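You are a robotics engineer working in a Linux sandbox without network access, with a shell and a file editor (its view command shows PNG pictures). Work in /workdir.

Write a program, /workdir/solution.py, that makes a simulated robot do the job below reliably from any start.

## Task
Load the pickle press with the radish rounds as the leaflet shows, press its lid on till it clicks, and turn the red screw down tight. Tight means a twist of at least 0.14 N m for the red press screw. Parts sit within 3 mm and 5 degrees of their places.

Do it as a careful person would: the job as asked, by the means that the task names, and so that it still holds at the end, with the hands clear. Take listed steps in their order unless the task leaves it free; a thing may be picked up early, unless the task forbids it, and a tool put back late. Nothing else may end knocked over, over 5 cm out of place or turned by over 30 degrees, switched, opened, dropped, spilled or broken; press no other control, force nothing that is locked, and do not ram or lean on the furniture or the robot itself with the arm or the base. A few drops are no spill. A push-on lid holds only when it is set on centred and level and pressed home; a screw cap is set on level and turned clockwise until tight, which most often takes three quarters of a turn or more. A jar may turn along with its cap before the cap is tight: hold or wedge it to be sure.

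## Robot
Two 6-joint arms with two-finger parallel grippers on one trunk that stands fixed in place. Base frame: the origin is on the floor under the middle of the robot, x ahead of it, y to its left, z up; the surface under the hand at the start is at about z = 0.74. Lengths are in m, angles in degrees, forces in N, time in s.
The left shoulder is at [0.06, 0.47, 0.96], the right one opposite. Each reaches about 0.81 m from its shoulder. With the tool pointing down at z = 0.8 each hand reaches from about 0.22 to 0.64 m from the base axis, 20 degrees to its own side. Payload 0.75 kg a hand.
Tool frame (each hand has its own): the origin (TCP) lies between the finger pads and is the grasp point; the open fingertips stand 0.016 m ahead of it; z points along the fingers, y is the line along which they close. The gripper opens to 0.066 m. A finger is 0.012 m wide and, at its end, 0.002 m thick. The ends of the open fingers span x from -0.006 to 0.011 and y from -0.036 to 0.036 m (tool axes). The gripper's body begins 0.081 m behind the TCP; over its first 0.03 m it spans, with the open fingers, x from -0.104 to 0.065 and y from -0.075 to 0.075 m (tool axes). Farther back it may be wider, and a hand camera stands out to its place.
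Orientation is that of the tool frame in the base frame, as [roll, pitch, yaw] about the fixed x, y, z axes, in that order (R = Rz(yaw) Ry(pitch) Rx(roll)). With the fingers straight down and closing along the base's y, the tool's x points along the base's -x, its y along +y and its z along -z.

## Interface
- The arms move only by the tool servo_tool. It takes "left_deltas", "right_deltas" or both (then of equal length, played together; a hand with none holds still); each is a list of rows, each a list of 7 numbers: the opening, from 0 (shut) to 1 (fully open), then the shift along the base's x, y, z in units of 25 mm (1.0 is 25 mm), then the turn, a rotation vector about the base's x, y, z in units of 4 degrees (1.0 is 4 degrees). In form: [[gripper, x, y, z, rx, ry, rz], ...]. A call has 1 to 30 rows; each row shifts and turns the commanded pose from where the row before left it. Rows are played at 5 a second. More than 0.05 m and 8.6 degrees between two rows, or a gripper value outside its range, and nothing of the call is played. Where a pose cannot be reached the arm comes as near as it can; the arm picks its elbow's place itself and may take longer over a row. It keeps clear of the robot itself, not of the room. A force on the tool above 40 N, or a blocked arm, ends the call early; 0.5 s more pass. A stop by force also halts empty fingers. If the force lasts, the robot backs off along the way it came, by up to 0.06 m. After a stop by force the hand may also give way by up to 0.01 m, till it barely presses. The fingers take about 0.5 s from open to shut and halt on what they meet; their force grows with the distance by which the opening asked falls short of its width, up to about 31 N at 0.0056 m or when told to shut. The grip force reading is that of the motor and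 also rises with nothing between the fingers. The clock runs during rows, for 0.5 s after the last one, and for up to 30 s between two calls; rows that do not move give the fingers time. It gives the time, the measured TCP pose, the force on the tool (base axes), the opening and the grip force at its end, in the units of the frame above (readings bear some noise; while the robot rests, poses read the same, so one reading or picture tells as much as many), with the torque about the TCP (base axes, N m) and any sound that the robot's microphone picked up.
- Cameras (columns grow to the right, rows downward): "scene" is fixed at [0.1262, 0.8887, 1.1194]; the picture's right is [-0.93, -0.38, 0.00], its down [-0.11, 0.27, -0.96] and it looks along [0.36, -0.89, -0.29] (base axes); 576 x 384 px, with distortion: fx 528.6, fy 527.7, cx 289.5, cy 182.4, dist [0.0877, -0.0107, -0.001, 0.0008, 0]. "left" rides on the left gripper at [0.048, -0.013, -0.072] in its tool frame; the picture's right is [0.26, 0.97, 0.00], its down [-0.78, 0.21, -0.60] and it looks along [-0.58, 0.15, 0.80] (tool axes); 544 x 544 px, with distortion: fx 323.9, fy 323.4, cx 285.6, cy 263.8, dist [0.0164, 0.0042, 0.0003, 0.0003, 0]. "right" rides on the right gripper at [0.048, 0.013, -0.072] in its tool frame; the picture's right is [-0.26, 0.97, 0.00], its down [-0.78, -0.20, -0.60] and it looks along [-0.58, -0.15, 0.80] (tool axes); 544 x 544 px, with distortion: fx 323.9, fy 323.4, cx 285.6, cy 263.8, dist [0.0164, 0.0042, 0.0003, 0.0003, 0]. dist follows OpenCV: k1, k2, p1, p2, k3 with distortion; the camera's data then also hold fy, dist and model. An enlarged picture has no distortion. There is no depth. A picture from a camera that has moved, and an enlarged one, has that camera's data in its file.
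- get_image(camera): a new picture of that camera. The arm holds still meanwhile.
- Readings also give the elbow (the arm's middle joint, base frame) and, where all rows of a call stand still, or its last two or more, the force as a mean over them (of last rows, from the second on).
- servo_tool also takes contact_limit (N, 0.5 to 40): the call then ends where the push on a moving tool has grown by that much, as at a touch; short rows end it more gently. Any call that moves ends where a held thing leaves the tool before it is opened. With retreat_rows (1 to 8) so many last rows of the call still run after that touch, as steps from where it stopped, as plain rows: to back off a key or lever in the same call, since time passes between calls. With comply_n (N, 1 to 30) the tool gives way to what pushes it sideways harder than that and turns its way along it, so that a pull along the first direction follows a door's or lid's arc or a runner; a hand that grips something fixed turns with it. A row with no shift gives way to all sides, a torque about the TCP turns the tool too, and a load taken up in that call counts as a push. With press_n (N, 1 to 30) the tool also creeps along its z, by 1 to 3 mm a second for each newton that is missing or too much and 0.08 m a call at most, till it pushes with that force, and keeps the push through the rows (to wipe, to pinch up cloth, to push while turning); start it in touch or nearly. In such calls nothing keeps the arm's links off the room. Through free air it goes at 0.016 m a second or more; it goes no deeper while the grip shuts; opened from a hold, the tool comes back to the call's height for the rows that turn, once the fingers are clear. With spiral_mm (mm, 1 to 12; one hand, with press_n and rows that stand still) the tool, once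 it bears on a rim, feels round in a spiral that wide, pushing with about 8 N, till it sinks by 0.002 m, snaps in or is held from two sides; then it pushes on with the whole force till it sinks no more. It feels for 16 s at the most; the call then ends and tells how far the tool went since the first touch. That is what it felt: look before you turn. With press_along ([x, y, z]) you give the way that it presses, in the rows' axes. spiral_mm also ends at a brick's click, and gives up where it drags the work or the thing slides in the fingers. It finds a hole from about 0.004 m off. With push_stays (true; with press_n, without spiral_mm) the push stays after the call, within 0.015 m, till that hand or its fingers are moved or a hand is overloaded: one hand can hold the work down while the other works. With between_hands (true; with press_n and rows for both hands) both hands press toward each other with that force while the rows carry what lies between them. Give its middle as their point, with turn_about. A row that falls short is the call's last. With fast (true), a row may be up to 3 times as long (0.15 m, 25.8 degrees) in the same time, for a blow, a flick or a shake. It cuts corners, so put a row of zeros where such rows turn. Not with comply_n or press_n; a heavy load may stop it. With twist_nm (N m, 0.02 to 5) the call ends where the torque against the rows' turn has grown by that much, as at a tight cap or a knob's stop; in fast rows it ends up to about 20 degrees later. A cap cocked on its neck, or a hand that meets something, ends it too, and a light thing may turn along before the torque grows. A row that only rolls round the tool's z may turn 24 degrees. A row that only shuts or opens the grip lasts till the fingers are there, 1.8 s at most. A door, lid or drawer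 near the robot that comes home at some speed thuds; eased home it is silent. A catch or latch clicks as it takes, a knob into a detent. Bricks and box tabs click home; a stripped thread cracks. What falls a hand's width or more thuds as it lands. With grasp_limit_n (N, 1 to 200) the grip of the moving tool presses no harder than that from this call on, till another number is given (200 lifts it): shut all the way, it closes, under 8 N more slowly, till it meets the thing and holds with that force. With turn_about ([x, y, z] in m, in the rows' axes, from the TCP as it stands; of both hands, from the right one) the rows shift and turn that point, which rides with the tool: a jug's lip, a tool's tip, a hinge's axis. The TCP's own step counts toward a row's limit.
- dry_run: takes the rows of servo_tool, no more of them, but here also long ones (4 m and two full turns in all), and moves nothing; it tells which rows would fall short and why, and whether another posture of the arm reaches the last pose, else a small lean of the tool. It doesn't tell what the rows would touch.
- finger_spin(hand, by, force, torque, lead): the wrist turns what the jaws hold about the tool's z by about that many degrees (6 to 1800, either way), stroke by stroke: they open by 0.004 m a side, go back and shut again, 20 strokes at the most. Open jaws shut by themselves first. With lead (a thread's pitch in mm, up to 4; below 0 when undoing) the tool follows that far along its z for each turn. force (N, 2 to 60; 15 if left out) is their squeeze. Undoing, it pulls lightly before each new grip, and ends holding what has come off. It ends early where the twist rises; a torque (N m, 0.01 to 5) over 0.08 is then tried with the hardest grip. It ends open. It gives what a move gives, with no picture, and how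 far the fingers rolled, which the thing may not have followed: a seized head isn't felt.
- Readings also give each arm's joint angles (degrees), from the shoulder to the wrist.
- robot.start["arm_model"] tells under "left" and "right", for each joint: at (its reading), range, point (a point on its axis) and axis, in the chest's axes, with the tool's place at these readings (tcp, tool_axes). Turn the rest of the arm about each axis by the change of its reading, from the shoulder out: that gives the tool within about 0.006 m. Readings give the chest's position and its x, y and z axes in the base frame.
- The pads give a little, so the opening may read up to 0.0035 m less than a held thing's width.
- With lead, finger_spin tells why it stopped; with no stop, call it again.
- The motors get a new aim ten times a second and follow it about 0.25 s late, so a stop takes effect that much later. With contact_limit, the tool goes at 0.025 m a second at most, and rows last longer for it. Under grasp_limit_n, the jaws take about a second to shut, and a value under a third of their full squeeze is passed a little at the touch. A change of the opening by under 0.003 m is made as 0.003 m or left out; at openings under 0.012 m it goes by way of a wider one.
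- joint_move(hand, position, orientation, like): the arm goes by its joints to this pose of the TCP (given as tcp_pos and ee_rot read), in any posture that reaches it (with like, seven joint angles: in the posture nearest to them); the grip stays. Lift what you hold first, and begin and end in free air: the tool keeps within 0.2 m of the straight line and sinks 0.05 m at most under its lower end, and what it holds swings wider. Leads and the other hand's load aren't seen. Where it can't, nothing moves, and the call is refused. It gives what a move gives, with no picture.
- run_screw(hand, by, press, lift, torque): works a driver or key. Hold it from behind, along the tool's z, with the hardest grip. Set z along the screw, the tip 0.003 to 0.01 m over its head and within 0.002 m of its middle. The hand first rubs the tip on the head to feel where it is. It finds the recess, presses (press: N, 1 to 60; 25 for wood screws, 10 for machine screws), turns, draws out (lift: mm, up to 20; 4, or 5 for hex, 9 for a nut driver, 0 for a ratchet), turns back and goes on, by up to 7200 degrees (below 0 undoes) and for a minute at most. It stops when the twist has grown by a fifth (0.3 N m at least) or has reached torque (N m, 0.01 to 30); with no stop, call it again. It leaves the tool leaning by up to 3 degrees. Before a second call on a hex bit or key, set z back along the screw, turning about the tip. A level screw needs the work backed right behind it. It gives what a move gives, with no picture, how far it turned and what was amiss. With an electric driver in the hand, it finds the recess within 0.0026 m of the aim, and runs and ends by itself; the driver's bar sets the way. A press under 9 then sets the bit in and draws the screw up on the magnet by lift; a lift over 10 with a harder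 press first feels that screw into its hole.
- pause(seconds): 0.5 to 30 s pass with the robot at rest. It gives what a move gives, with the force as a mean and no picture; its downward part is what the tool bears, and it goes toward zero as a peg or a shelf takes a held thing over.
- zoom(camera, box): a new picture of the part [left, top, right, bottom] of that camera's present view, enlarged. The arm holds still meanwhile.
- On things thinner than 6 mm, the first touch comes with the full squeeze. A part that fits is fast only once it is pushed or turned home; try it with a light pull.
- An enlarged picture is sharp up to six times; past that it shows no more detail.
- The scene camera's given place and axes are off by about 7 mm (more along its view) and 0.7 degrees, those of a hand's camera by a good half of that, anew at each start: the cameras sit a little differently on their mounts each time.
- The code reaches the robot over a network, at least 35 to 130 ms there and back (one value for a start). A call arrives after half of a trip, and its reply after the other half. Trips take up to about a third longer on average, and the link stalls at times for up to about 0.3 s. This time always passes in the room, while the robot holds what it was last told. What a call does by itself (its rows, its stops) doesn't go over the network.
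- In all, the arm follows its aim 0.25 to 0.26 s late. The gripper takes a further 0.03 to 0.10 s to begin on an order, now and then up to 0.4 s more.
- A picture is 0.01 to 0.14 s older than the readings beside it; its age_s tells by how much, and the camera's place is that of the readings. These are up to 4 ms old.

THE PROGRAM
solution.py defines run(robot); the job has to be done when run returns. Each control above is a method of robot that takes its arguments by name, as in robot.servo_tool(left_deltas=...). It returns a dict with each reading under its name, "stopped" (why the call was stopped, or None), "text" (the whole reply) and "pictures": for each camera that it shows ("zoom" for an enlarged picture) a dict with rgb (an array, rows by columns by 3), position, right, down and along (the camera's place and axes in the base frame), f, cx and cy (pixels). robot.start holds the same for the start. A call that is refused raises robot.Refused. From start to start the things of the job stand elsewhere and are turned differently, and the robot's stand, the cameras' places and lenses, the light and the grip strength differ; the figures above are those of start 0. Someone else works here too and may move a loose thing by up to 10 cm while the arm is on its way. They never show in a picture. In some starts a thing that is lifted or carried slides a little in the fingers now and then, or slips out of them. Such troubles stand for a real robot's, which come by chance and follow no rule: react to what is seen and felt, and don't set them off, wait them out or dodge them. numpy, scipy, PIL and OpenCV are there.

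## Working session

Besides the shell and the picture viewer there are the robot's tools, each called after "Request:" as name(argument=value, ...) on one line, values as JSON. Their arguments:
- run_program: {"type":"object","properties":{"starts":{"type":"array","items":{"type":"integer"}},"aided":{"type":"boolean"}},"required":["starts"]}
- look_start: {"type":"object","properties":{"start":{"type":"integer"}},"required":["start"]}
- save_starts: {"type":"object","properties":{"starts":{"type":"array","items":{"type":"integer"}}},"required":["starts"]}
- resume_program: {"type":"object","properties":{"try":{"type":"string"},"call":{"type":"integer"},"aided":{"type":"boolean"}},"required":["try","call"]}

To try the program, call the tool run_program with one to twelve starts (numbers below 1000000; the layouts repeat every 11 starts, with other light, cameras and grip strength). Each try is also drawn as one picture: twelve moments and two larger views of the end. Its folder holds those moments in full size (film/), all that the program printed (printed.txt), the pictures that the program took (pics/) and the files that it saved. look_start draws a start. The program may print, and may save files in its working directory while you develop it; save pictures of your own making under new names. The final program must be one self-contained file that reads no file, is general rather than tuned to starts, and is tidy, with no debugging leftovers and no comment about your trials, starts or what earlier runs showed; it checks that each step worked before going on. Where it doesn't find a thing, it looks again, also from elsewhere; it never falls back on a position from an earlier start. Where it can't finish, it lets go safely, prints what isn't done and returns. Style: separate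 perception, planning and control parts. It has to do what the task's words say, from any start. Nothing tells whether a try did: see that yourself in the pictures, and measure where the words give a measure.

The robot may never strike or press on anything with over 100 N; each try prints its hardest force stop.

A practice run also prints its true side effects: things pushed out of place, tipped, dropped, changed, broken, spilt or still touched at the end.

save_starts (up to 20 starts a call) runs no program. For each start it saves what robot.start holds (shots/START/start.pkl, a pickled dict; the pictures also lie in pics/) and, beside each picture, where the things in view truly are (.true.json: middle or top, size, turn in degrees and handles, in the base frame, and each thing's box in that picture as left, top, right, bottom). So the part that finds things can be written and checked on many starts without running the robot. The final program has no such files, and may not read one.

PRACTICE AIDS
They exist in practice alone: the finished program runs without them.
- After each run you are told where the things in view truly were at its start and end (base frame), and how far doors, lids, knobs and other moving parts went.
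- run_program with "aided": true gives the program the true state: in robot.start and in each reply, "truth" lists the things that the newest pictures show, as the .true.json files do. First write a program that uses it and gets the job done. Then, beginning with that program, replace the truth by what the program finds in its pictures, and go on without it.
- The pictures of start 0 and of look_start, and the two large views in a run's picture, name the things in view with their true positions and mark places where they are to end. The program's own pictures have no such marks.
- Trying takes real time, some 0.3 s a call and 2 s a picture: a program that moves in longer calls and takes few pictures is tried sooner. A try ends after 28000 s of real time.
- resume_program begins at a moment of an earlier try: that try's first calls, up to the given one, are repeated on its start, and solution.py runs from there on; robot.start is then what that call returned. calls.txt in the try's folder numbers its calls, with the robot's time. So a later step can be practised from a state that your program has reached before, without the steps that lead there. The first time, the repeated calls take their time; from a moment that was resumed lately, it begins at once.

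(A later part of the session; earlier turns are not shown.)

```bash
cd /workdir && cat src/ee_eyes.py src/f_plan.py
```

```text
# ----------------------------------------------------------------------------
# Perception, part 4: looking
# ----------------------------------------------------------------------------
class View:
    """One picture of a hand's camera, and what the world learns from it."""

    def __init__(self, world, hand, picture):
        self.world, self.hand, self.picture = world, hand, picture
        self.camera = camera_of(hand)
        picture.cover(self.hands())

    def hands(self):
        """The grippers' triangles in the camera's frame."""
        return np.concatenate([carry(self.world.frame(hand, self.camera),
                                     Gripper(self.world.width[hand]).screens(hand != self.hand))
                               for hand in HANDS])

    def screens(self, name):
        """All that may hide the part."""
        return np.concatenate([self.hands()] + [
            carry(self.world.frame(part, self.camera), SHAPES[part].triangles)
            for part in self.world.parts() if part != name])

    def accept(self, name, fit):
        """Take in a fit, but trust it no further than the model's edges are exact."""
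        points = fit.outline.points
        middle = points.mean(0)
        distance, radius = np.linalg.norm(middle), np.linalg.norm(points.std(0)) + MM
        edge = 0.08 * MM + 0.25 * distance / self.picture.focal[0]
        root = np.zeros((6, 7))
        root[:3, :3] = edge * np.eye(3)
        root[:3, 6] = 0.8 * edge * middle / radius
        root[3:, 3:6] = edge / radius * np.eye(3)
        damping = np.linalg.inv(np.eye(6) + fit.information @ root @ root.T)
        self.world.measure(name, self.camera, fit.T, damping @ fit.information, damping @ fit.pull)

    def fingers(self):
        """Learn from the fingers how the camera sits on the hand."""
        fit = Fit(self.picture, Gripper(self.world.width[self.hand]).fingers(),
                  self.world.frame(self.hand, self.camera),
                  self.world.spread(self.hand, self.camera), np.zeros((0, 3, 3)))
        if fit.share > 0.6:
            self.accept(self.hand, fit)
        return fit.share > 0.6

    def fit(self, name, covariance):
        return Fit(self.picture, SHAPES[name], self.world.frame(name, self.camera),
                   covariance, self.screens(name))

    def track(self, name):
        """True if the part is seen, False if it is missed, None if this view can't tell."""
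        fit = self.fit(name, self.world.spread(name, self.camera))
        if fit.expected < 16:
            return None
        if fit.share < (0.55 if name == "screw" else 0.66) or fit.surprise > 30:
            return False
        self.accept(name, fit)
        return True

    def variants(self, name):
        """How else the part may lie: swung in the fingers; the screw also tipped and rolled."""
        T, parent = self.world.value[name], self.world.parent[name]
        poses = [T]
        if parent in HANDS:
            pivot = pose(Gripper.TIP - 6 * MM * UP)
            poses = pivot @ pose(rotation=ry(np.arange(-90, 91, 15) * DEG)) @ inverse(pivot) @ T
        elif name == "screw" and parent is None:
            tips = [rot(turn * DEG * unit(np.cross(T[2, :3], UP))) for turn in (0, 21, -21)]
            poses = T @ KNOB @ pose(rotation=np.array(tips)) @ inverse(KNOB)
        rolls = (0, 20, -20) if name == "screw" else (0,)
        return [P @ pose(rotation=rz(roll * DEG)) for P in poses for roll in rolls]

    def retrack(self, name, sigma):
        """Track a part; if it is missed, allow that it has shifted by so much, and swung."""
        world, seen = self.world, self.track(name)
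        if seen is False:
            before = world.value[name], world.covariance.copy()
            world.loosen(name, sigma)
            seen = name != "screw" and self.track(name)
            if not seen:
                spread, options = world.spread(name, self.camera), []
                for world.value[name] in self.variants(name):
                    options.append((self.fit(name, spread).score, world.value[name]))
                world.value[name] = max(options, key=lambda option: option[0])[1]
                seen = self.track(name)
            if not seen:
                world.value[name], world.covariance = before
        return seen

    def find(self, name, levels=(0.0,)):
        """Search the picture for a part whose place is not known, and take its best match."""
        matches = [match for match in (self.match(name, level) for level in levels) if match]
        if matches:
            fit, T, sigma = max(matches, key=lambda match: match[0].score)
            self.world.set(name, T, sigma * [20, 20, 1, 1, 1, 5])
            self.accept(name, fit)
        return bool(matches)

    def match(self, name, level):
        """The first convincing fit of the part at that level; high up, only at the tub."""
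        world, kind = self.world, kind_of(name)
        for place, yaw, _ in spots(self.picture, world.frame(self.camera), kind, level):
            if any(np.linalg.norm(world.frame(part)[:2, 3] - place) < 25 * MM
                   for part in world.parts() if kind_of(part) == kind):
                continue
            if level > 30 * MM and "tub" in world.value and np.linalg.norm(
                    world.frame("tub")[:2, 3] - place) > 120 * MM:
                continue
            tries = []
            for T, sigma in resting_poses(kind, place, yaw, level):
                world.set(name, T, sigma)
                ray = unit(world.frame(name, self.camera)[:3, 3])
                information = np.linalg.inv(world.spread(name, self.camera))
                information[:3, :3] += (np.eye(3) - np.outer(ray, ray)) / (8 * MM) ** 2
                tries.append((self.fit(name, np.linalg.inv(information)), T, sigma))
            world.forget(name)
            least = max(fit.score for fit, _, _ in tries) - 3
            for match in sorted(tries, key=lambda match: -match[0].score):
                if match[0].score >= least and self.convinced(name, match[0]):
                    return match
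        return None

    def through_wall(self, points):
        """Whether points in the camera's frame lie on both sides of the tub's wall."""
        points = carry(self.world.frame(self.camera, "tub"), points)
        out = np.abs(points[points[:, 2] < RIM - 8 * MM, :2]).max(1) - INSIDE
        return (out < -4 * MM).any() and (out > 8 * MM).any()

    def convinced(self, name, fit):
        """Whether most of the part is in the open, and has its outline and its colour."""
        if fit.share < 0.8 or fit.count < 20 or fit.surprise > 22:
            return False
        points = carry(fit.T, SHAPES[name].points)
        if (self.picture.shows(points) & ~behind(points, self.hands())).mean() < 0.7:
            return False
        if "tub" in self.world.value and self.through_wall(points):
            return False
        if kind_of(name) not in PURITY:
            return True
        outline, (colour, mix, least) = fit.outline, PURITY[kind_of(name)]
        own = outline.signed & (SHAPES[name].colours[outline.index] == colour)
        rgb = self.picture.colour_at((outline.pixels - 2.5 * outline.normals)[own])
        return own.any() and np.median(rgb @ mix / rgb.sum(1)) > least


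class Eyes:
    """Takes the pictures."""

    def __init__(self, robot, world):
        self.robot, self.world, self.mounts = robot, world, {}
        for hand in HANDS:
            self.mounts[hand] = (inverse(stated_pose(robot.start, hand))
                                 @ Picture(robot.start["pictures"][hand]).stated)
            world.set(camera_of(hand), self.mounts[hand], sigmas(4.5, 0.35), hand)
        self.lenses = {hand: Picture(robot.start["pictures"][hand]) for hand in HANDS}

    def view(self, hand, around=None):
        """A new picture, enlarged round a part if one is named."""
        box = None if around is None else self.box(hand, around)
        if box is None:
            picture = Picture(self.robot.get_image(camera=hand)["pictures"][hand])
        else:
            picture = Picture(self.robot.zoom(camera=hand, box=box)["pictures"]["zoom"])
        self.world.moved(hand, self.world.chains[hand].solve(
            picture.stated @ inverse(self.mounts[hand])))
        return View(self.world, hand, picture)

    def box(self, hand, name):
        """The square round a part in the camera's whole picture, if it is worth enlarging."""
        lens = self.lenses[hand]
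        pixels = lens.project(carry(self.world.frame(name, camera_of(hand)), SHAPES[name].points))
        half = max(0.55 * np.ptp(pixels, axis=0).max() + 14, 48)
        if half > 0.4 * lens.size.min():
            return None
        middle = np.clip((pixels.min(0) + pixels.max(0)) / 2, half, lens.size - half)
        return [int(v) for v in np.r_[middle - half, middle + half]]
# ----------------------------------------------------------------------------
# Planning
# ----------------------------------------------------------------------------
# How a part is taken: the fingertips' lowest height on it and its width there (mm), the
# squeeze (N), the gap that a finger leaves on opening (mm), the hand's tilts on it, and the
# turn after which it fits its place again (degrees).
Grip = collections.namedtuple("Grip", "kind height width force gap tilts symmetry")
GRIPS = {grip.kind: grip for grip in (
    Grip("rack", 15.5, 3.7, 30, 8, range(-40, 41, 5), 180),
    Grip("radish", 11, 39.3, 12, 1.7, range(-60, 61, 5), 10),
    Grip("plate", 8.5, 27.7, 25, 4, range(-10, 56, 5), 90),
    Grip("lid", 16, 37.9, 30, 4, range(-10, 56, 5), 90),
    Grip("screw", 7.6, 47.7, 25, 6, range(-70, 71, 5), 60),
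    Grip("rim", 7.6, 47.7, 25, 6, (*range(-165, -74, 5), *range(75, 166, 5)), 60),
    Grip("shank", -21, 14, 25, 5, (*range(-145, -69, 5), *range(70, 146, 5)), 60),
    Grip("faces", 7.6, 15.25, 25, 5, (*range(-105, -74, 5), *range(75, 106, 5)), 60))}
HEADINGS = np.arange(0, 360, 10)
STOP_COST = 2.5
ARM_ROOM = 0.11
# Further grips that bring the screw to a stop: how far they are askew (degrees), and their cost.
SCREW_WAYS = [("faces", 0, 0), ("rim", 0, 0), ("shank", 0, 2), ("faces", 12, 2), ("faces", -12, 2),
              *[(kind, skew, abs(skew) / 5) for skew in (12, -12, 24, -24)
                for kind in ("screw", "rim")]]
Transfer = collections.namedtuple("Transfer", "cost hand grip grasp stop")


def grasps_of(grip):
    """The tool's poses in the part's frame, at heading zero and tilted about the closing line."""
    tilts = np.array(grip.tilts) * DEG
    R = ry(np.pi - tilts)
    if grip.kind == "faces":
        R = R @ rz(np.pi / 2)
        return pose(grip.height * MM * UP - R @ (Gripper.TIP + 10 * MM * UP), R)
    if grip.kind in ("screw", "rim", "shank"):
        return pose(grip.height * MM * UP - R @ (Gripper.TIP - 8 * MM * UP), R)
    heights = grip.height + 4 * np.cos(tilts) + 5 * np.abs(np.sin(tilts))
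    return pose(heights[:, None] * MM * UP - R @ (Gripper.TIP - 4 * MM * UP), R)


def headings_of(grip):
    """The cost of each heading: the fingers close on the rack's tall rib, and best on lobes."""
    if grip.kind == "rack":
        return np.where(HEADINGS % 180, np.inf, 0.0)
    return 1.5 * (HEADINGS % 60 != 30) * (grip.kind in ("screw", "rim"))


def heading_of(grasp):
    return np.arctan2(-grasp[0, 1], grasp[1, 1])


def leanings(kind):
    """How a part may be set down, with the cost of each way.

    A radish round may land on one edge, so that the fingers lean away from the tub's wall.
    Its middle then swings about 3 mm toward the wall as it falls flat.
    """
    leans = np.array([0, 13, -13, 16, -16, 19, -19, 22, -22] if kind == "radish" else [0]) * DEG
    middles = np.c_[0 * leans, -3 * np.sign(leans), 19 * np.abs(np.sin(leans)) + 12 * np.cos(leans)]
    return pose(middles * MM, rx(leans)) @ pose(-12 * MM * UP), (leans / (14 * DEG)) ** 2


def path_between(chain, start, end, step=25 * MM, turn=6 * DEG):
    """Joint angles, row by row, that take the tool along a straight line and ease off."""
    first, last = chain.forward(start), chain.forward(end)
    count = max(np.linalg.norm((last - first)[:3, 3]) / step, np.abs(end - start).max() / turn,
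                np.linalg.norm(offset(last, first)[3:]) / turn)
    count = int(np.ceil(1.25 * count + 1e-6))
    shares = np.arange(1, count + 1) / count
    path = []
    for share in shares - 0.25 * np.sin(2 * np.pi * shares) / (2 * np.pi):
        q = start + share * (end - start)
        straight = chain.solve(pose((first + share * (last - first))[:3, 3],
                                    chain.forward(q)[:3, :3]))
        path.append(straight if chain.allows(straight) and np.abs(straight - q).max() < 0.6 else q)
    return path


class Planner:
    """Chooses hands, grasps, viewpoints and routes from what the world knows."""

    def __init__(self, world):
        self.world = world
        self.vacant, self.blocked = [], []

    def obstacles(self, without=None):
        """Points on all that stands on the table."""
        world = self.world
        return np.concatenate([np.zeros((0, 3))] + [
            carry(world.frame(part), SHAPES[part].points[::2]) for part in world.parts()
            if part != without and world.parent[part] not in HANDS])

    def clearance(self, tools, width, without):
        """How near the gripper comes to anything at each of these poses."""
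        edge = np.linspace([LEDGE[0], -0.5, LEDGE[1]], [LEDGE[0], 0.5, LEDGE[1]], 100)
        gripper, points = Gripper(width), np.r_[self.obstacles(without), edge]
        on_ledge = gripper.hull @ tools[:, ::2, :3].transpose(0, 2, 1) + tools[:, None, ::2, 3]
        over_tub = inverse(self.world.frame("tub")) @ tools
        hull = gripper.hull @ over_tub[:, :3, :3].transpose(0, 2, 1) + over_tub[:, None, :3, 3]
        walls = np.maximum(INSIDE - np.abs(hull[..., :2]).max(-1), hull[..., 2] - RIM).min(1)
        walls[np.abs(over_tub[:, :2, 3]).max(1) > INSIDE] = np.inf
        room = np.min([walls, hull[..., 2].min(1) + 2 * MM, (on_ledge - LEDGE).max(2).min(1)], 0)
        away = np.linalg.norm((points - tools[:, :3, 3].mean(0))[:, :2], axis=1)
        points = points[away < np.minimum(0.07 + 3 * (points[:, 2] - TABLE), 0.22)]
        open_ones = np.flatnonzero(room > 0)
        for few in np.array_split(open_ones, 1 + len(open_ones) // 20):
            local = (points - tools[few, None, :3, 3]) @ tools[few, :3, :3]
            room[few] = np.minimum(room[few], gripper.distance(local).min(1, initial=1))
        return room

    def strain(self, hand, tools):
        """What it costs the arm to hold these poses; infinite where it can't."""
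        chain = self.world.chains[hand]
        q = chain.solve(tools)
        excess = [(32 * DEG + chain.SHIFT - q[..., 2]) / (14 * DEG),
                  (np.abs(q[..., 3]) - 50 * DEG) / (60 * DEG), (40 * DEG - q[..., 4]) / (15 * DEG),
                  (q[..., 4] - 100 * DEG) / (15 * DEG), (np.abs(q[..., 5]) - 70 * DEG) / (70 * DEG),
                  np.arccos(np.clip(-tools[..., 2, 2], -1, 1)) / (35 * DEG)]
        return np.where(chain.allows(q), (np.maximum(excess, 0) ** 2).sum(0), np.inf)

    def cost(self, hand, tools, width, without):
        """The cost of coming down to these poses with the gripper that wide."""
        cost = (self.strain(hand, tools) + self.strain(hand, raised(tools, 0.08))) / 2
        valid = np.isfinite(cost)
        if valid.any():
            room = self.clearance(tools[valid], width, without)
            cost[valid] += np.where(room > 1.5 * MM, np.maximum(9 - room / MM, 0) ** 2 / 9, np.inf)
        return cost

    def taking(self, name, grip, place):
        """The cost of gripping the part at that place: by hand, tilt and heading.

        Grips like those that something has blocked before cost more.
        """
        allowed = np.isfinite(headings_of(grip))
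        tools = place @ pose(rotation=rz(HEADINGS[allowed] * DEG)) @ grasps_of(grip)[:, None]
        cost = np.full((len(HANDS), len(grip.tilts), len(HEADINGS)), np.inf)
        tried = sum((np.abs(tools - T)[..., :3, 3].max(-1) < 20 * MM)
                    & (np.abs(tools - T).max((-2, -1)) < 0.5) for T in self.blocked)
        cost[..., allowed] = [self.cost(hand, tools, (grip.width + 14) * MM, name) + 6 * tried
                              for hand in HANDS]
        return cost + headings_of(grip)

    def setting(self, hand, name, grip, goal, grasps, headings):
        """The cost of setting it down at the goal, by grasp and heading, and the tool's poses."""
        leans, extra = leanings(grip.kind)
        tools = goal @ pose(rotation=rz(headings))[:, None] @ leans @ grasps[:, None, None]
        cost = self.cost(hand, tools, (grip.width + 2 * grip.gap) * MM, name) + extra
        best = cost.argmin(-1)[..., None, None, None]
        return cost.min(-1), np.take_along_axis(tools, best, 2)[:, :, 0]

    def arriving(self, name, goal):
        """The cost of setting the part down at its goal: by hand, tilt and heading."""
        grip = GRIPS[kind_of(name)]
        return np.array([self.setting(hand, name, grip, goal, grasps_of(grip), HEADINGS * DEG)[0]
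                         for hand in HANDS])

    def stops(self, name):
        """The poses in which a part can be put down on the way: where others have been taken."""
        places = [place for place in self.vacant if np.linalg.norm(
            self.obstacles(name)[:, :2] - place, axis=1).min(initial=1) > 45 * MM]
        places = places or self.vacant
        if name == "screw":
            return [T for place in places for T, _ in resting_poses(name, place, 0.0)]
        return [pose([*place, TABLE], rz(yaw_of(self.world.frame("tub")))) for place in places]

    def transfer(self, name, arriving, straight=True):
        """The first leg of the part's best way to its goal, straight or by a stop.

        A screw that lies awkwardly may be gripped askew to get it to the stop.
        """
        def leg(grip, first, second, stop=None):
            period = grip.symmetry // 10
            second = second.reshape(*second.shape[:2], -1, period).min(2)
            total = first + np.tile(second, len(HEADINGS) // period)
            hand, tilt, heading = np.unravel_index(total.argmin(), total.shape)
            grasp = pose(rotation=rz(HEADINGS[heading] * DEG)) @ grasps_of(grip)[tilt]
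            return Transfer(total.min(), HANDS[hand], grip, grasp, stop)

        @functools.lru_cache(None)
        def at_stop(index, grip):
            return self.taking(name, grip, stops[index])

        place, last, stops = self.world.frame(name), GRIPS[kind_of(name)], self.stops(name)
        best = leg(last, self.taking(name, last, place) + (0 if straight else np.inf), arriving)
        for kind, skew, extra in [(last.kind, 0, 0)] + SCREW_WAYS * (name == "screw"):
            grip, extra = GRIPS[kind], STOP_COST + extra
            if extra > best.cost:
                continue
            skewed = KNOB @ pose(rotation=rot(skew * DEG * place[2, :3])) @ inverse(KNOB)
            taking = self.taking(name, grip, place @ skewed)
            for index, stop in enumerate(stops if extra + taking.min() < best.cost else []):
                rest = extra + min(leg(last, at_stop(index, last), arriving).cost, 20)
                rest += 0.7 * (name == "screw" and stop[2, 2] < 0.1)
                if rest + taking.min() < best.cost:
                    first = leg(grip, taking, at_stop(index, grip), stop @ inverse(skewed))
                    if first.cost + rest < best.cost:
                        best = first._replace(cost=first.cost + rest, grasp=skewed @ first.grasp)
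        return best

    def early_transfer(self):
        """The screw's way to a stop, if the lid on the tub would make its way much harder."""
        world, lid = self.world, self.world.value["lid"]
        world.value["lid"] = raised(world.frame("tub"), LEVELS["lid"])
        arriving = self.arriving("screw", raised(world.frame("tub"), LEVELS["screw"]))
        later = self.transfer("screw", arriving)
        world.value["lid"] = lid
        now = self.transfer("screw", arriving, straight=False)
        return now if now.cost + 1.5 < later.cost else None

    def seat(self, hand, name, grip, goal):
        """The cost and the part's pose at the goal, for the way it really sits in the hand."""
        grasp = self.world.frame(hand, name)
        heading = heading_of(grasp)
        cost, tools = self.setting(hand, name, grip, goal,
                                   (pose(rotation=rz(-heading)) @ grasp)[None],
                                   heading + np.arange(0, 360, grip.symmetry) * DEG)
        return cost.min(), tools[0, cost.argmin()] @ inverse(grasp)

    def rest(self, hand, name, grip, stop):
        """The pose in which to put the held part down: at that stop, unless it sits badly."""
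        options = [] if stop is None else [self.seat(hand, name, grip, stop)]
        if not options or options[0][0] > 7:
            for T in self.stops(name):
                cost, seat = self.seat(hand, name, grip, T)
                options.append((cost + 2 + 5 * (T[2, 2] < -0.5), seat))
        return min(options, key=lambda option: option[0])[1]

    def next_round(self, rounds, goals):
        """Share the goals out among the rounds, and tell the hardest pair, which goes first."""
        arriving = [self.arriving(rounds[0], goal) for goal in goals]
        costs = np.minimum([[self.transfer(name, a).cost for a in arriving] for name in rounds], 99)
        rows = range(len(rounds))
        best = min(itertools.permutations(rows), key=lambda order: costs[rows, order].sum())
        index = int(costs[rows, best].argmax())
        return index, best[index]

    def knob_grasp(self, hand):
        """The grip from above on two of the knob's lobes that leaves the wrist a long stroke."""
        screw = self.world.frame("screw")
        middle = carry(screw, 11 * MM * UP)
        bearing, roll = self.world.chains[hand].bearing(middle), -130 * DEG
        heading = heading_of(inverse(screw) @ tool_pose(middle, bearing, 0.0, roll))
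        return tool_pose(middle, bearing, 0.0, roll + wrap(heading - 30 * DEG, 60 * DEG))

    def turning_hand(self):
        """The hand that stands best upright over the screw."""
        costs = {hand: self.strain(hand, self.knob_grasp(hand) @ pose(rotation=rz(130 * DEG)))
                 for hand in HANDS}
        return min(costs, key=costs.get) if np.isfinite(min(costs.values())) else None

    def pointing(self, point, width, without):
        """The hand and the pose that best put the fingertips on a point."""
        options = []
        for hand in HANDS:
            chain = self.world.chains[hand]
            tilts = [(0, 0), *circle(7 * DEG, 8), *circle(14 * DEG, 8), *circle(21 * DEG, 8)]
            tools = np.array([
                pose(point, rot([*tilt, 0])) @ tool_pose((0, 0, 0), chain.bearing(point), 0, roll)
                for tilt in tilts for roll in np.arange(-90, 91, 15) * DEG]) @ pose(-Gripper.TIP)
            cost = (self.cost(hand, tools, width, without) + 0.01 * np.abs(chain.solve(tools)[:, 5])
                    + (tools[:, 2, 1] / 0.07) ** 2)
            options.append((cost.min(), hand, tools[cost.argmin()]))
        cost, hand, tool = min(options, key=lambda option: option[0])
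        if not np.isfinite(cost):
            raise Unfinished(f"no hand can press on the {without}")
        return hand, tool

    def viewpoint(self, hand, point, distance, slant, swing=0.0):
        """A pose from which the camera sees the point between the open fingers."""
        eye = self.world.value[camera_of(hand)][:3, 3]
        sight = unit([14 * MM, 0, 0] - eye)
        bearing = self.world.chains[hand].bearing(point) + swing
        tilts = slant - np.arccos(sight[2]) + np.arange(0, 50, 5) * DEG
        R = rz(bearing) @ ry(np.pi - tilts)
        tools = pose(point - R @ (eye + distance * sight), R)
        return tools[(self.strain(hand, tools) + 0.15 * np.arange(len(tools))).argmin()]

    def load(self, hand):
        """Points on the gripper and on what it holds, in the tool frame."""
        points, name = Gripper(self.world.width[hand]).hull, self.world.held(hand)
        if name is None:
            return points
        return np.r_[points, carry(self.world.frame(name, hand), SHAPES[name].points[::8])]

    def route(self, hand, start, target):
        """Joint angles that go up, over all that stands in the way, and down to the target."""
        chain, load, obstacles = self.world.chains[hand], self.load(hand), self.obstacles()
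        first, end = chain.forward(start), chain.solve(target)
        swept = np.concatenate([carry(chain.forward(q), load)
                                for q in [start] + path_between(chain, start, end)])
        below = swept[:, 2] - np.repeat([first[2, 3]] + [
            chain.forward(q)[2, 3] for q in path_between(chain, start, end)], len(load))
        near = cKDTree(swept[:, :2]).query(obstacles[:, :2])[0] < 0.04
        level = obstacles[near, 2].max(initial=TABLE + 0.066) + 0.016 - below.min()
        corners = [start] + [chain.solve(raised(T, level - T[2, 3]))
                             for T in (first, target) if T[2, 3] < level] + [end]
        return [q for a, b in zip(corners, corners[1:]) for q in path_between(chain, a, b)] or [end]

    def gap(self, hand, path):
        """How near the path takes this arm to the other one."""
        def skeleton(side, q):
            T = self.world.chains[side].forward(q)
            return np.r_[carry(T, self.load(side)), self.world.chains[side].forearm(q)]

        far = other(hand)
        tree = cKDTree(skeleton(far, self.world.angles[far] + self.world.error(far)))
        return min(tree.query(skeleton(hand, q))[0].min() for q in path)

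    def lookout(self, hand, point):
        """A viewpoint on the other hand's work that leaves it room."""
        posts = np.array([self.viewpoint(hand, point, distance, 48 * DEG, swing * DEG)
                          for distance in (0.37, 0.45) for swing in (0, 25, -25, 50, -50)])
        gaps = np.array([self.gap(hand, [q]) for q in self.world.chains[hand].solve(posts)])
        return posts[(self.strain(hand, posts) + 0.7 * np.arange(len(posts))
                      + (np.maximum(ARM_ROOM - gaps, 0) / 0.015) ** 2).argmin()]


def funnel(seat, tub, bearing, tilt, against):
    """Poses that take a square part into the tub's mouth, its near corner first.

    The low corner goes in well clear of the walls and is then drawn against
    them, so that they line the part up before it is levelled.
    """
    corners = oblong(1, 1) @ tub[:3, :2].T
    ahead = corners[(corners @ rz(bearing)[:, 0]).argmax()]
    rim = tub[2, 3] + RIM

    def at(shift, height, share):
        return pose(np.r_[seat[:2, 3], rim + height] + shift * ahead,
                    rot(share * tilt * unit(np.cross(ahead, UP))) @ seat[:3, :3])

    dip, aside = 75 * MM * np.sin(tilt), 3 * MM
    return [at(aside, dip + 8 * MM, 1), at(aside, 1.5 * MM, 1), at(against, 1.5 * MM, 1),
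            at(against, -0.6 * dip, 0.5), at(against / 3, -1.2 * dip, 0), raised(seat, -0.5 * MM)]
```

```bash
cd /workdir && cat src/g_arm.py src/h_job.py
```

```text
# ----------------------------------------------------------------------------
# Control, part 1: an arm with soft joints
# ----------------------------------------------------------------------------
class Arm:
    """Drives one arm so that its true joints follow a path.

    The joints droop under the arm's weight, and friction holds each until the
    command leads it by a dead band. So the command is kept ahead by both, and is
    taken back to the band's middle after a move, where the joints don't creep.
    A small Kalman filter learns where the robot's own command lies (six values),
    how it wanders (three) and how wide the bands are (six).
    """
    ROW = np.array([25 * MM] * 3 + [4 * DEG] * 3)
    DROOP = np.array([0, 1.37, 1.05, 6.0, 5.5, 0]) * DEG
    LOADED_BANDS = np.array([0, 0.68, 0, 0, 0, 0]) * DEG
    SCATTER = np.array([0.06, 0.09, 0.13, 0.12, 0.14, 0.16]) * DEG
    WANDER = 0.7 * MM
    LINK_WEIGHT = 5.0
    ROLL_STIFFNESS = 13.0

    def __init__(self, robot, world, hand):
        self.robot, self.world, self.hand = robot, world, hand
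        self.chain = world.chains[hand]
        self.bands, self.wander = np.array([0.28, 0.13, 0.47, 0.11, 0.1, 0.3]) * DEG, np.zeros(3)
        self.covariance = np.diag(np.r_[np.zeros(6), np.full(3, self.WANDER),
                                        np.full(6, 0.08 * DEG)] ** 2)
        self.read(robot.start)
        self.opening, self.gripped, self.heard = self.width, 0.0, None
        self.lose_command()

    def read(self, reply):
        self.reply = reply
        self.width = self.world.width[self.hand] = reply[f"{self.hand}_width"]
        self.world.moved(self.hand, self.chain.solve(stated_pose(reply, self.hand)))

    @property
    def readings(self):
        return self.world.angles[self.hand]

    @property
    def angles(self):
        """The joints' true angles, as far as they are known."""
        return self.readings + self.world.error(self.hand)

    @property
    def pose(self):
        return self.world.frame(self.hand)

    @property
    def twist(self):
        """The torque of the wrist, clockwise from above."""
        return self.reply[f"{self.hand}_wrist_torque"][2]

    def command_for(self, q, ways=0):
        """The command that rests the readings at q after the joints went those ways (-1 to 1)."""
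        torques = self.chain.torques(q)
        if self.push:
            torques = torques + self.push / self.LINK_WEIGHT * self.chain.slopes(q)[2]
        return q - self.DROOP * torques + ways * (self.bands + self.LOADED_BANDS * np.abs(torques))

    def lose_command(self):
        """The robot has set its own command; guess it, and learn it anew from the next moves."""
        self.push = 0.0
        self.command = self.command_for(self.readings)
        self.covariance[:6], self.covariance[:, :6] = 0, 0
        self.covariance[:6, :6] = np.diag(sigmas(4, 0.5) ** 2)

    def shift_command(self, step):
        self.command = self.chain.solve(nudged(self.chain.forward(self.command), step))

    def fade(self, distance):
        """The farther the tool goes, the less of the command's wander is left."""
        kept = np.exp(-distance / (40 * MM))
        self.shift_command(np.r_[(kept - 1) * self.wander, np.zeros(3)])
        self.wander = kept * self.wander
        self.covariance[6:9] *= kept
        self.covariance[:, 6:9] *= kept
        self.covariance[6:9, 6:9] += (1 - kept ** 2) * self.WANDER ** 2 * np.eye(3)

    def learn(self, start, goal, ways):
        """Joints that slid in free air, or failed to, show the command's place and their band."""
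        slid = np.maximum((self.readings - start) * ways, (goal - self.readings) * ways) > 0.3 * DEG
        joints = np.linalg.inv(self.chain.slopes(goal))
        slopes = np.c_[joints, joints[:, :3], -np.diag(ways)][slid]
        expected = slopes @ self.covariance @ slopes.T + np.diag(self.SCATTER[slid] ** 2)
        gain = self.covariance @ slopes.T @ np.linalg.inv(expected)
        limit = 3 * np.sqrt(np.diag(expected))
        step = gain @ np.clip((self.readings - goal)[slid], -limit, limit)
        self.covariance -= gain @ slopes @ self.covariance
        self.shift_command(step[:6] + np.r_[step[6:9], np.zeros(3)])
        self.wander, self.bands = self.wander + step[6:9], self.bands + step[9:]

    def rows_to(self, command):
        """The rows that take the command there; a single one, unless it would be too long."""
        size = offset(self.chain.forward(command), self.chain.forward(self.command)) / self.ROW
        count = 1 + int(np.linalg.norm(size.reshape(2, 3), axis=1).max() / 1.9)
        self.command = command
        return [[min(self.opening / Gripper.OPEN, 1.0), *(size / count).tolist()]] * count

    def still(self, count):
        return self.rows_to(self.command) * count

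    def play(self, rows, **options):
        """Play rows; tell why the robot stopped short, if it did."""
        for first in range(0, len(rows), 30):
            self.read(self.robot.servo_tool(
                **{f"{self.hand}_deltas": rows[first:first + 30]}, **options))
            self.heard = self.heard or self.reply.get("heard")
            stopped = self.reply["stopped"] or next(
                (remark for remark in self.reply if "out of reach" in remark), None)
            if stopped:
                if self.world.held(self.hand):
                    self.read(self.robot.pause(seconds=1.5))
                self.lose_command()
                self.check_load()
                return stopped
        self.check_load()
        return None

    def check_load(self):
        name = self.world.held(self.hand)
        if name and self.width < 0.65 * self.gripped:
            self.world.attach(name, None)
            raise Setback(f"the {name} slipped out of the fingers")

    def follow(self, path, free=True, **options):
        """Follow a path of true joint angles, through free air or into touch."""
        path = np.array(path) - self.world.error(self.hand)
        rows, start, ways = [], self.readings, np.zeros(6)
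        self.fade(np.linalg.norm(offset(self.chain.forward(path[-1]),
                                        self.chain.forward(start))[:3]))
        goal = turned = start
        for q in path:
            going = np.abs(q - goal) > np.where(np.sign(q - goal) == ways, 0, 0.12 * DEG)
            turned = np.where(going & (np.sign(q - goal) != ways), goal, turned)
            ways, goal = np.where(going, np.sign(q - goal), ways), np.where(going, q, goal)
            rows += self.rows_to(self.command_for(goal, ways))
        stopped = self.play(rows + self.still(2) + self.rows_to(self.command_for(goal)), **options)
        if free and stopped:
            raise Setback(f"the {self.hand} arm was stopped: {stopped}")
        if free:
            self.learn(turned, goal, ways)
        return stopped

    def glide(self, *poses, step=6 * MM, **options):
        """Go slowly along straight lines through the poses."""
        corners = [self.angles] + [self.chain.solve(T) for T in poses]
        return self.follow([q for a, b in zip(corners, corners[1:])
                            for q in path_between(self.chain, a, b, step, 2.5 * DEG)], **options)

    def reached(self, target, slack):
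        """Whether the hand has come down to the target."""
        return offset(self.pose, target)[2] < slack

    def settle(self, target, across=1.1 * MM, upright=1.4 * MM):
        """Go to the target, and try again while the miss is more than that."""
        for _ in range(10):
            miss = offset(self.pose, target)
            if np.linalg.norm(miss[:2]) < across and abs(miss[2]) < upright:
                break
            self.glide(target)

    def slide(self, shift):
        """Move the tool sideways by that much, leading it as far as the friction demands."""
        aim = goal = nudged(self.pose, np.r_[shift, np.zeros(4)])
        for _ in range(8):
            self.glide(aim, free=False)
            miss = offset(goal, self.pose)[:2]
            if np.linalg.norm(miss) < 0.7 * MM:
                break
            aim = nudged(aim, np.r_[0.6 * miss, np.zeros(4)])

    def bear_down(self, target, force):
        """Push straight down with that force on what the tool touches at the target."""
        q, rows = self.chain.solve(target) - self.world.error(self.hand), []
        steps = 2 + int(abs(force - self.push) / 4)
        for self.push in np.linspace(self.push, force, steps)[1:]:
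            rows += self.rows_to(self.command_for(q))
        return self.play(rows + self.still(3))

    def open(self, width, rows=3):
        """Set the fingers' gap, in so many even steps."""
        steps = []
        for self.opening in np.linspace(self.width, min(width, Gripper.OPEN), rows + 1)[1:]:
            steps += self.still(1)
        self.play(steps + self.still(1))

    def shut(self, force):
        self.opening = 0.0
        self.play(self.still(3), grasp_limit_n=force)
        self.gripped = self.width

    def roll(self, angle, step, **options):
        """Turn the wrist alone, so far a row; a positive angle is clockwise from above."""
        count = int(np.ceil(abs(angle) / step))
        stopped = self.play([row for _ in range(count) for row in self.rows_to(
            self.command + np.r_[np.zeros(5), angle / count])] + self.still(2), **options)
        if options:
            self.covariance[:3, :3] += (0.7 * MM) ** 2 * np.eye(3)
        return stopped
# ----------------------------------------------------------------------------
# Control, part 2: looking, taking and setting down
# ----------------------------------------------------------------------------
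class Worker:
    """The two arms and their cameras, with the skills that every step needs."""
    SURVEY = [(0.24, 0.17), (0.36, 0.06), (0.46, 0.17)]
    WIDER_SURVEY = [(0.22, 0.02), (0.24, 0.31), (0.38, 0.31), (0.52, 0.31), (0.38, 0.17)]
    PARTS = ("lid", "plate", "rack", "tub", *RADISHES, "screw")
    HEAPED = np.array([0, 12, 28, 43, 58, 71]) * MM
    SLID, PUSHED = sigmas(4, 8), sigmas((5, 5, 0), (0, 0, 4))

    def __init__(self, robot):
        self.world = World({hand: Chain(robot.start["arm_model"][hand],
                                        robot.start["chest position"]) for hand in HANDS})
        self.arms = {hand: Arm(robot, self.world, hand) for hand in HANDS}
        self.eyes = Eyes(robot, self.world)
        self.planner = Planner(self.world)

    def overhead(self, hand, x, y, tilt=0.0):
        """A pose high over the table, y to the hand's own side."""
        side = np.sign(self.world.chains[hand].shoulder[1])
        return tool_pose([x, side * y, TABLE + 0.27], 0.0, tilt)

    def travel(self, hand, target):
        arm = self.arms[hand]
        path = self.planner.route(hand, arm.angles, target)
        if self.planner.gap(hand, path) < ARM_ROOM:
            self.park(other(hand))
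        arm.follow(path)

    def park(self, hand):
        arm = self.arms[hand]
        arm.follow(self.planner.route(hand, arm.angles, self.overhead(hand, 0.27, 0.42, 30 * DEG)))

    def look(self, hand, names=None, around=None, loose=None):
        """Take a picture and track the parts in it; tell which were seen, missed or hidden.

        A held part may have slid a little, and so may the loose one.
        """
        view = self.eyes.view(hand, around)
        return {name: view.retrack(name, self.SLID)
                if name == loose or self.world.parent[name] in HANDS else view.track(name)
                for name in names or self.world.uncovered()}

    def calibrate(self):
        for hand in HANDS:
            self.arms[hand].opening = 30 * MM
            self.park(hand)
        for hand in HANDS:
            if not self.eyes.view(hand).fingers():
                self.travel(hand, self.overhead(hand, 0.36, 0.36, 45 * DEG))
                if not self.eyes.view(hand).fingers():
                    raise Unfinished(f"the {hand} camera doesn't show its fingers")
            self.arms[hand].opening = Gripper.OPEN

    def missing(self):
        return [name for name in self.PARTS if name not in self.world.value]

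    def search(self, hand, target, levels=(0.0,)):
        """Look from there, and search the picture for the parts that are missing."""
        self.arms[hand].opening = Gripper.OPEN
        self.travel(hand, target)
        view = self.eyes.view(hand)
        for name in self.world.uncovered():
            view.track(name)
        for _, group in itertools.groupby(self.missing(), kind_of):
            for name in group:
                if not view.find(name, levels):
                    break

    def survey(self, levels=(0.0,)):
        """Look over the table until every part has been found."""
        free = [hand for hand in HANDS if not self.world.held(hand)]
        for places in (self.SURVEY, self.WIDER_SURVEY):
            for hand, place in itertools.product(free, places):
                if self.missing() or places is self.SURVEY and len(levels) == 1:
                    self.search(hand, self.overhead(hand, *place), levels)
        if self.missing():
            raise Unfinished(f"can't find the {', '.join(self.missing())}")

    def nearest_free(self, point):
        return sorted((hand for hand in HANDS if not self.world.held(hand)),
                      key=lambda hand: np.linalg.norm(point - self.world.chains[hand].shoulder))

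    def relocate(self, name):
        """Find a part again: near its old place first, then anywhere, also on top of others."""
        places = np.r_[self.world.frame(name)[:2, 3], TABLE], self.world.frame("tub")[:3, 3]
        self.world.forget(name)
        for place, distance in zip(places, (0.33, 0.25)):
            for hand in self.nearest_free(place):
                self.search(hand, self.planner.viewpoint(hand, place, distance, 18 * DEG),
                            self.HEAPED)
                if not self.missing():
                    return
        self.survey(self.HEAPED)

    def relocate_tub(self):
        """Find the tub again, by its lid once that is on; what it holds has gone with it."""
        world, before = self.world, self.world.frame("tub")
        inside = {name: world.value[name] for name in world.parts() if world.parent[name] == "tub"}
        sign, level = ("lid", LEVELS["lid"]) if "lid" in inside else ("tub", 0.0)
        world.forget("tub")
        for hand, slant in itertools.product(self.nearest_free(before[:3, 3]), (18, 35, 5)):
            self.arms[hand].opening = Gripper.OPEN
            self.travel(hand, self.planner.viewpoint(hand, before[:3, 3], 0.36, slant * DEG))
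            if self.eyes.view(hand).find(sign, [level]):
                found = world.frame(sign)
                turn = wrap(yaw_of(found) - yaw_of(before), np.pi / 2)
                world.set("tub", pose([*found[:2, 3], TABLE], rz(turn) @ before[:3, :3]),
                          sigmas((2, 2, 0.15), (0.08, 0.08, 1)))
                for name, T in inside.items():
                    world.set(name, T, sigmas(0.7, 0.7), "tub")
                self.look(hand)
                return
        raise Unfinished("can't find the tub any more")

    def watch(self, hand, names):
        """Let the other hand's camera see the tub and what is done there."""
        arm = self.arms[other(hand)]
        post = self.planner.lookout(arm.hand, carry(self.world.frame("tub"), RIM * UP))
        if np.linalg.norm(offset(post, arm.pose)[:3]) > 0.02:
            arm.opening = Gripper.OPEN
            arm.follow(self.planner.route(arm.hand, arm.angles, post))
        return self.look(arm.hand, names, around=names[0])

    def hover(self, hand, target):
        """Go to a pose over the tub, and make sure that the tub is there; target tells the pose."""
        world = self.world
        sign = "lid" if world.lidded() else "tub"
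        for _ in range(3):
            self.travel(hand, target())
            world.loosen("tub", sigmas((1, 1, 0), (0, 0, 0.7)))
            if world.held(hand):
                world.loosen(world.held(hand), sigmas(0.7, 1.5))
            if self.look(hand)[sign] or self.watch(hand, [sign])[sign]:
                return
            world.loosen("tub", self.PUSHED)
            if not self.watch(hand, [sign])[sign]:
                self.park(hand)
                self.relocate_tub()
        raise Unfinished("the tub doesn't stay in sight")

    def inspect(self, hand, names):
        """Look into the tub from above, with the nearer hand if none is named."""
        hand = hand or self.nearest_free(self.world.frame("tub")[:3, 3])[0]
        self.arms[hand].opening = Gripper.OPEN
        self.hover(hand, lambda: self.planner.viewpoint(
            hand, carry(self.world.frame("tub"), 0.03 * UP), 0.22, 15 * DEG))
        return self.look(hand, names)

    def take(self, name, transfer):
        """Grip a part and lift it."""
        world, hand, grip = self.world, transfer.hand, transfer.grip
        arm = self.arms[hand]

        def target():
            return world.frame(name) @ transfer.grasp

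        if not np.isfinite(transfer.cost):
            raise Setback(f"no hand can bring the {name} to its place")
        arm.opening = min((grip.width + 14) * MM, Gripper.OPEN)
        self.travel(hand, raised(target(), 0.05))
        world.loosen(name, sigmas((1.5, 1.5, 0), (0, 0, 0 if grip.kind == "radish" else 1.5)))
        if not self.look(hand, loose=name)[name]:
            raise Setback(f"the {name} is not where it was")
        arm.glide(raised(target(), 0.03), raised(target(), 0.008))
        if self.look(hand, [name], loose=name)[name] is False:
            raise Setback(f"the {name} is not between the fingers")
        arm.settle(target(), across=1.5 * MM)
        if arm.reached(target(), 4 * MM):
            arm.shut(grip.force)
        if arm.opening or abs(arm.width / MM - grip.width + 1.5) > 1.5 + 0.15 * grip.width:
            self.planner.blocked.append(target())
            raise Setback(f"the fingers couldn't close on the {name}")
        if grip.kind in ("rack", "plate", "lid") and world.frame(name)[2, 3] < TABLE + 2 * MM:
            self.planner.vacant.append(world.frame(name)[:2, 3])
        world.attach(name, hand)
        world.loosen(name, sigmas(1.5, 3))
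        arm.glide(raised(arm.pose, 0.04))
        self.look(hand, [name])

    def release(self, hand, name, grip, parent):
        arm = self.arms[hand]
        self.world.attach(name, parent)
        arm.open(arm.gripped + (1.3 + 2 * grip.gap) * MM)
        arm.glide(raised(arm.pose, 0.06))

    def put_down(self, hand, grip, stop=None):
        """Set the held part down at a stop on its way."""
        world, arm, name = self.world, self.arms[hand], self.world.held(hand)
        seat = self.planner.rest(hand, name, grip, stop)
        self.travel(hand, raised(seat @ world.frame(hand, name), 0.03))
        self.look(hand)
        seat = self.planner.rest(hand, name, grip, seat if name == "screw" else stop)
        tool = seat @ world.frame(hand, name)
        if np.linalg.norm(offset(raised(tool, 0.03), arm.pose)[:3]) > 0.01:
            self.travel(hand, raised(tool, 0.03))
        arm.glide(raised(tool, 0.008), tool, free=False)
        self.release(hand, name, grip, None)
        world.loosen(name, sigmas(2, 4))
        if not self.look(hand, [name], loose=name)[name]:
            self.relocate(name)

    def set_aside(self, name, transfer):
        self.take(name, transfer)
        self.put_down(transfer.hand, transfer.grip, transfer.stop)

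    def fetch(self, name, goal):
        """Get the part into a hand, in a grip that suits its goal in the tub."""
        for _ in range(5):
            transfer = self.planner.transfer(
                name, self.planner.arriving(name, self.world.frame("tub") @ goal))
            if transfer.stop is None:
                self.take(name, transfer)
                return transfer
            self.set_aside(name, transfer)
        raise Unfinished(f"the {name} doesn't come to lie so that it can be taken")

    def seat(self, name, transfer, goal):
        """The held part's pose in the tub that suits its grip."""
        tub = self.world.frame("tub")
        cost, seat = self.planner.seat(transfer.hand, name, transfer.grip, tub @ goal)
        if not np.isfinite(cost):
            raise Setback(f"the {name} sits badly in the fingers")
        return inverse(tub) @ seat

    def let_go(self):
        """Put down what the hands hold, open them and lift them clear."""
        for hand, arm in self.arms.items():
            name = self.world.held(hand)
            if arm.push:
                arm.bear_down(arm.pose, 0.0)
            if name:
                self.put_down(hand, GRIPS[kind_of(name)]._replace(width=arm.width / MM + 1.5))
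            elif arm.pose[2, 3] < TABLE + 0.14:
                arm.open(max(arm.width + 6 * MM, arm.opening))
                arm.glide(raised(arm.pose, 0.06), free=False)
```

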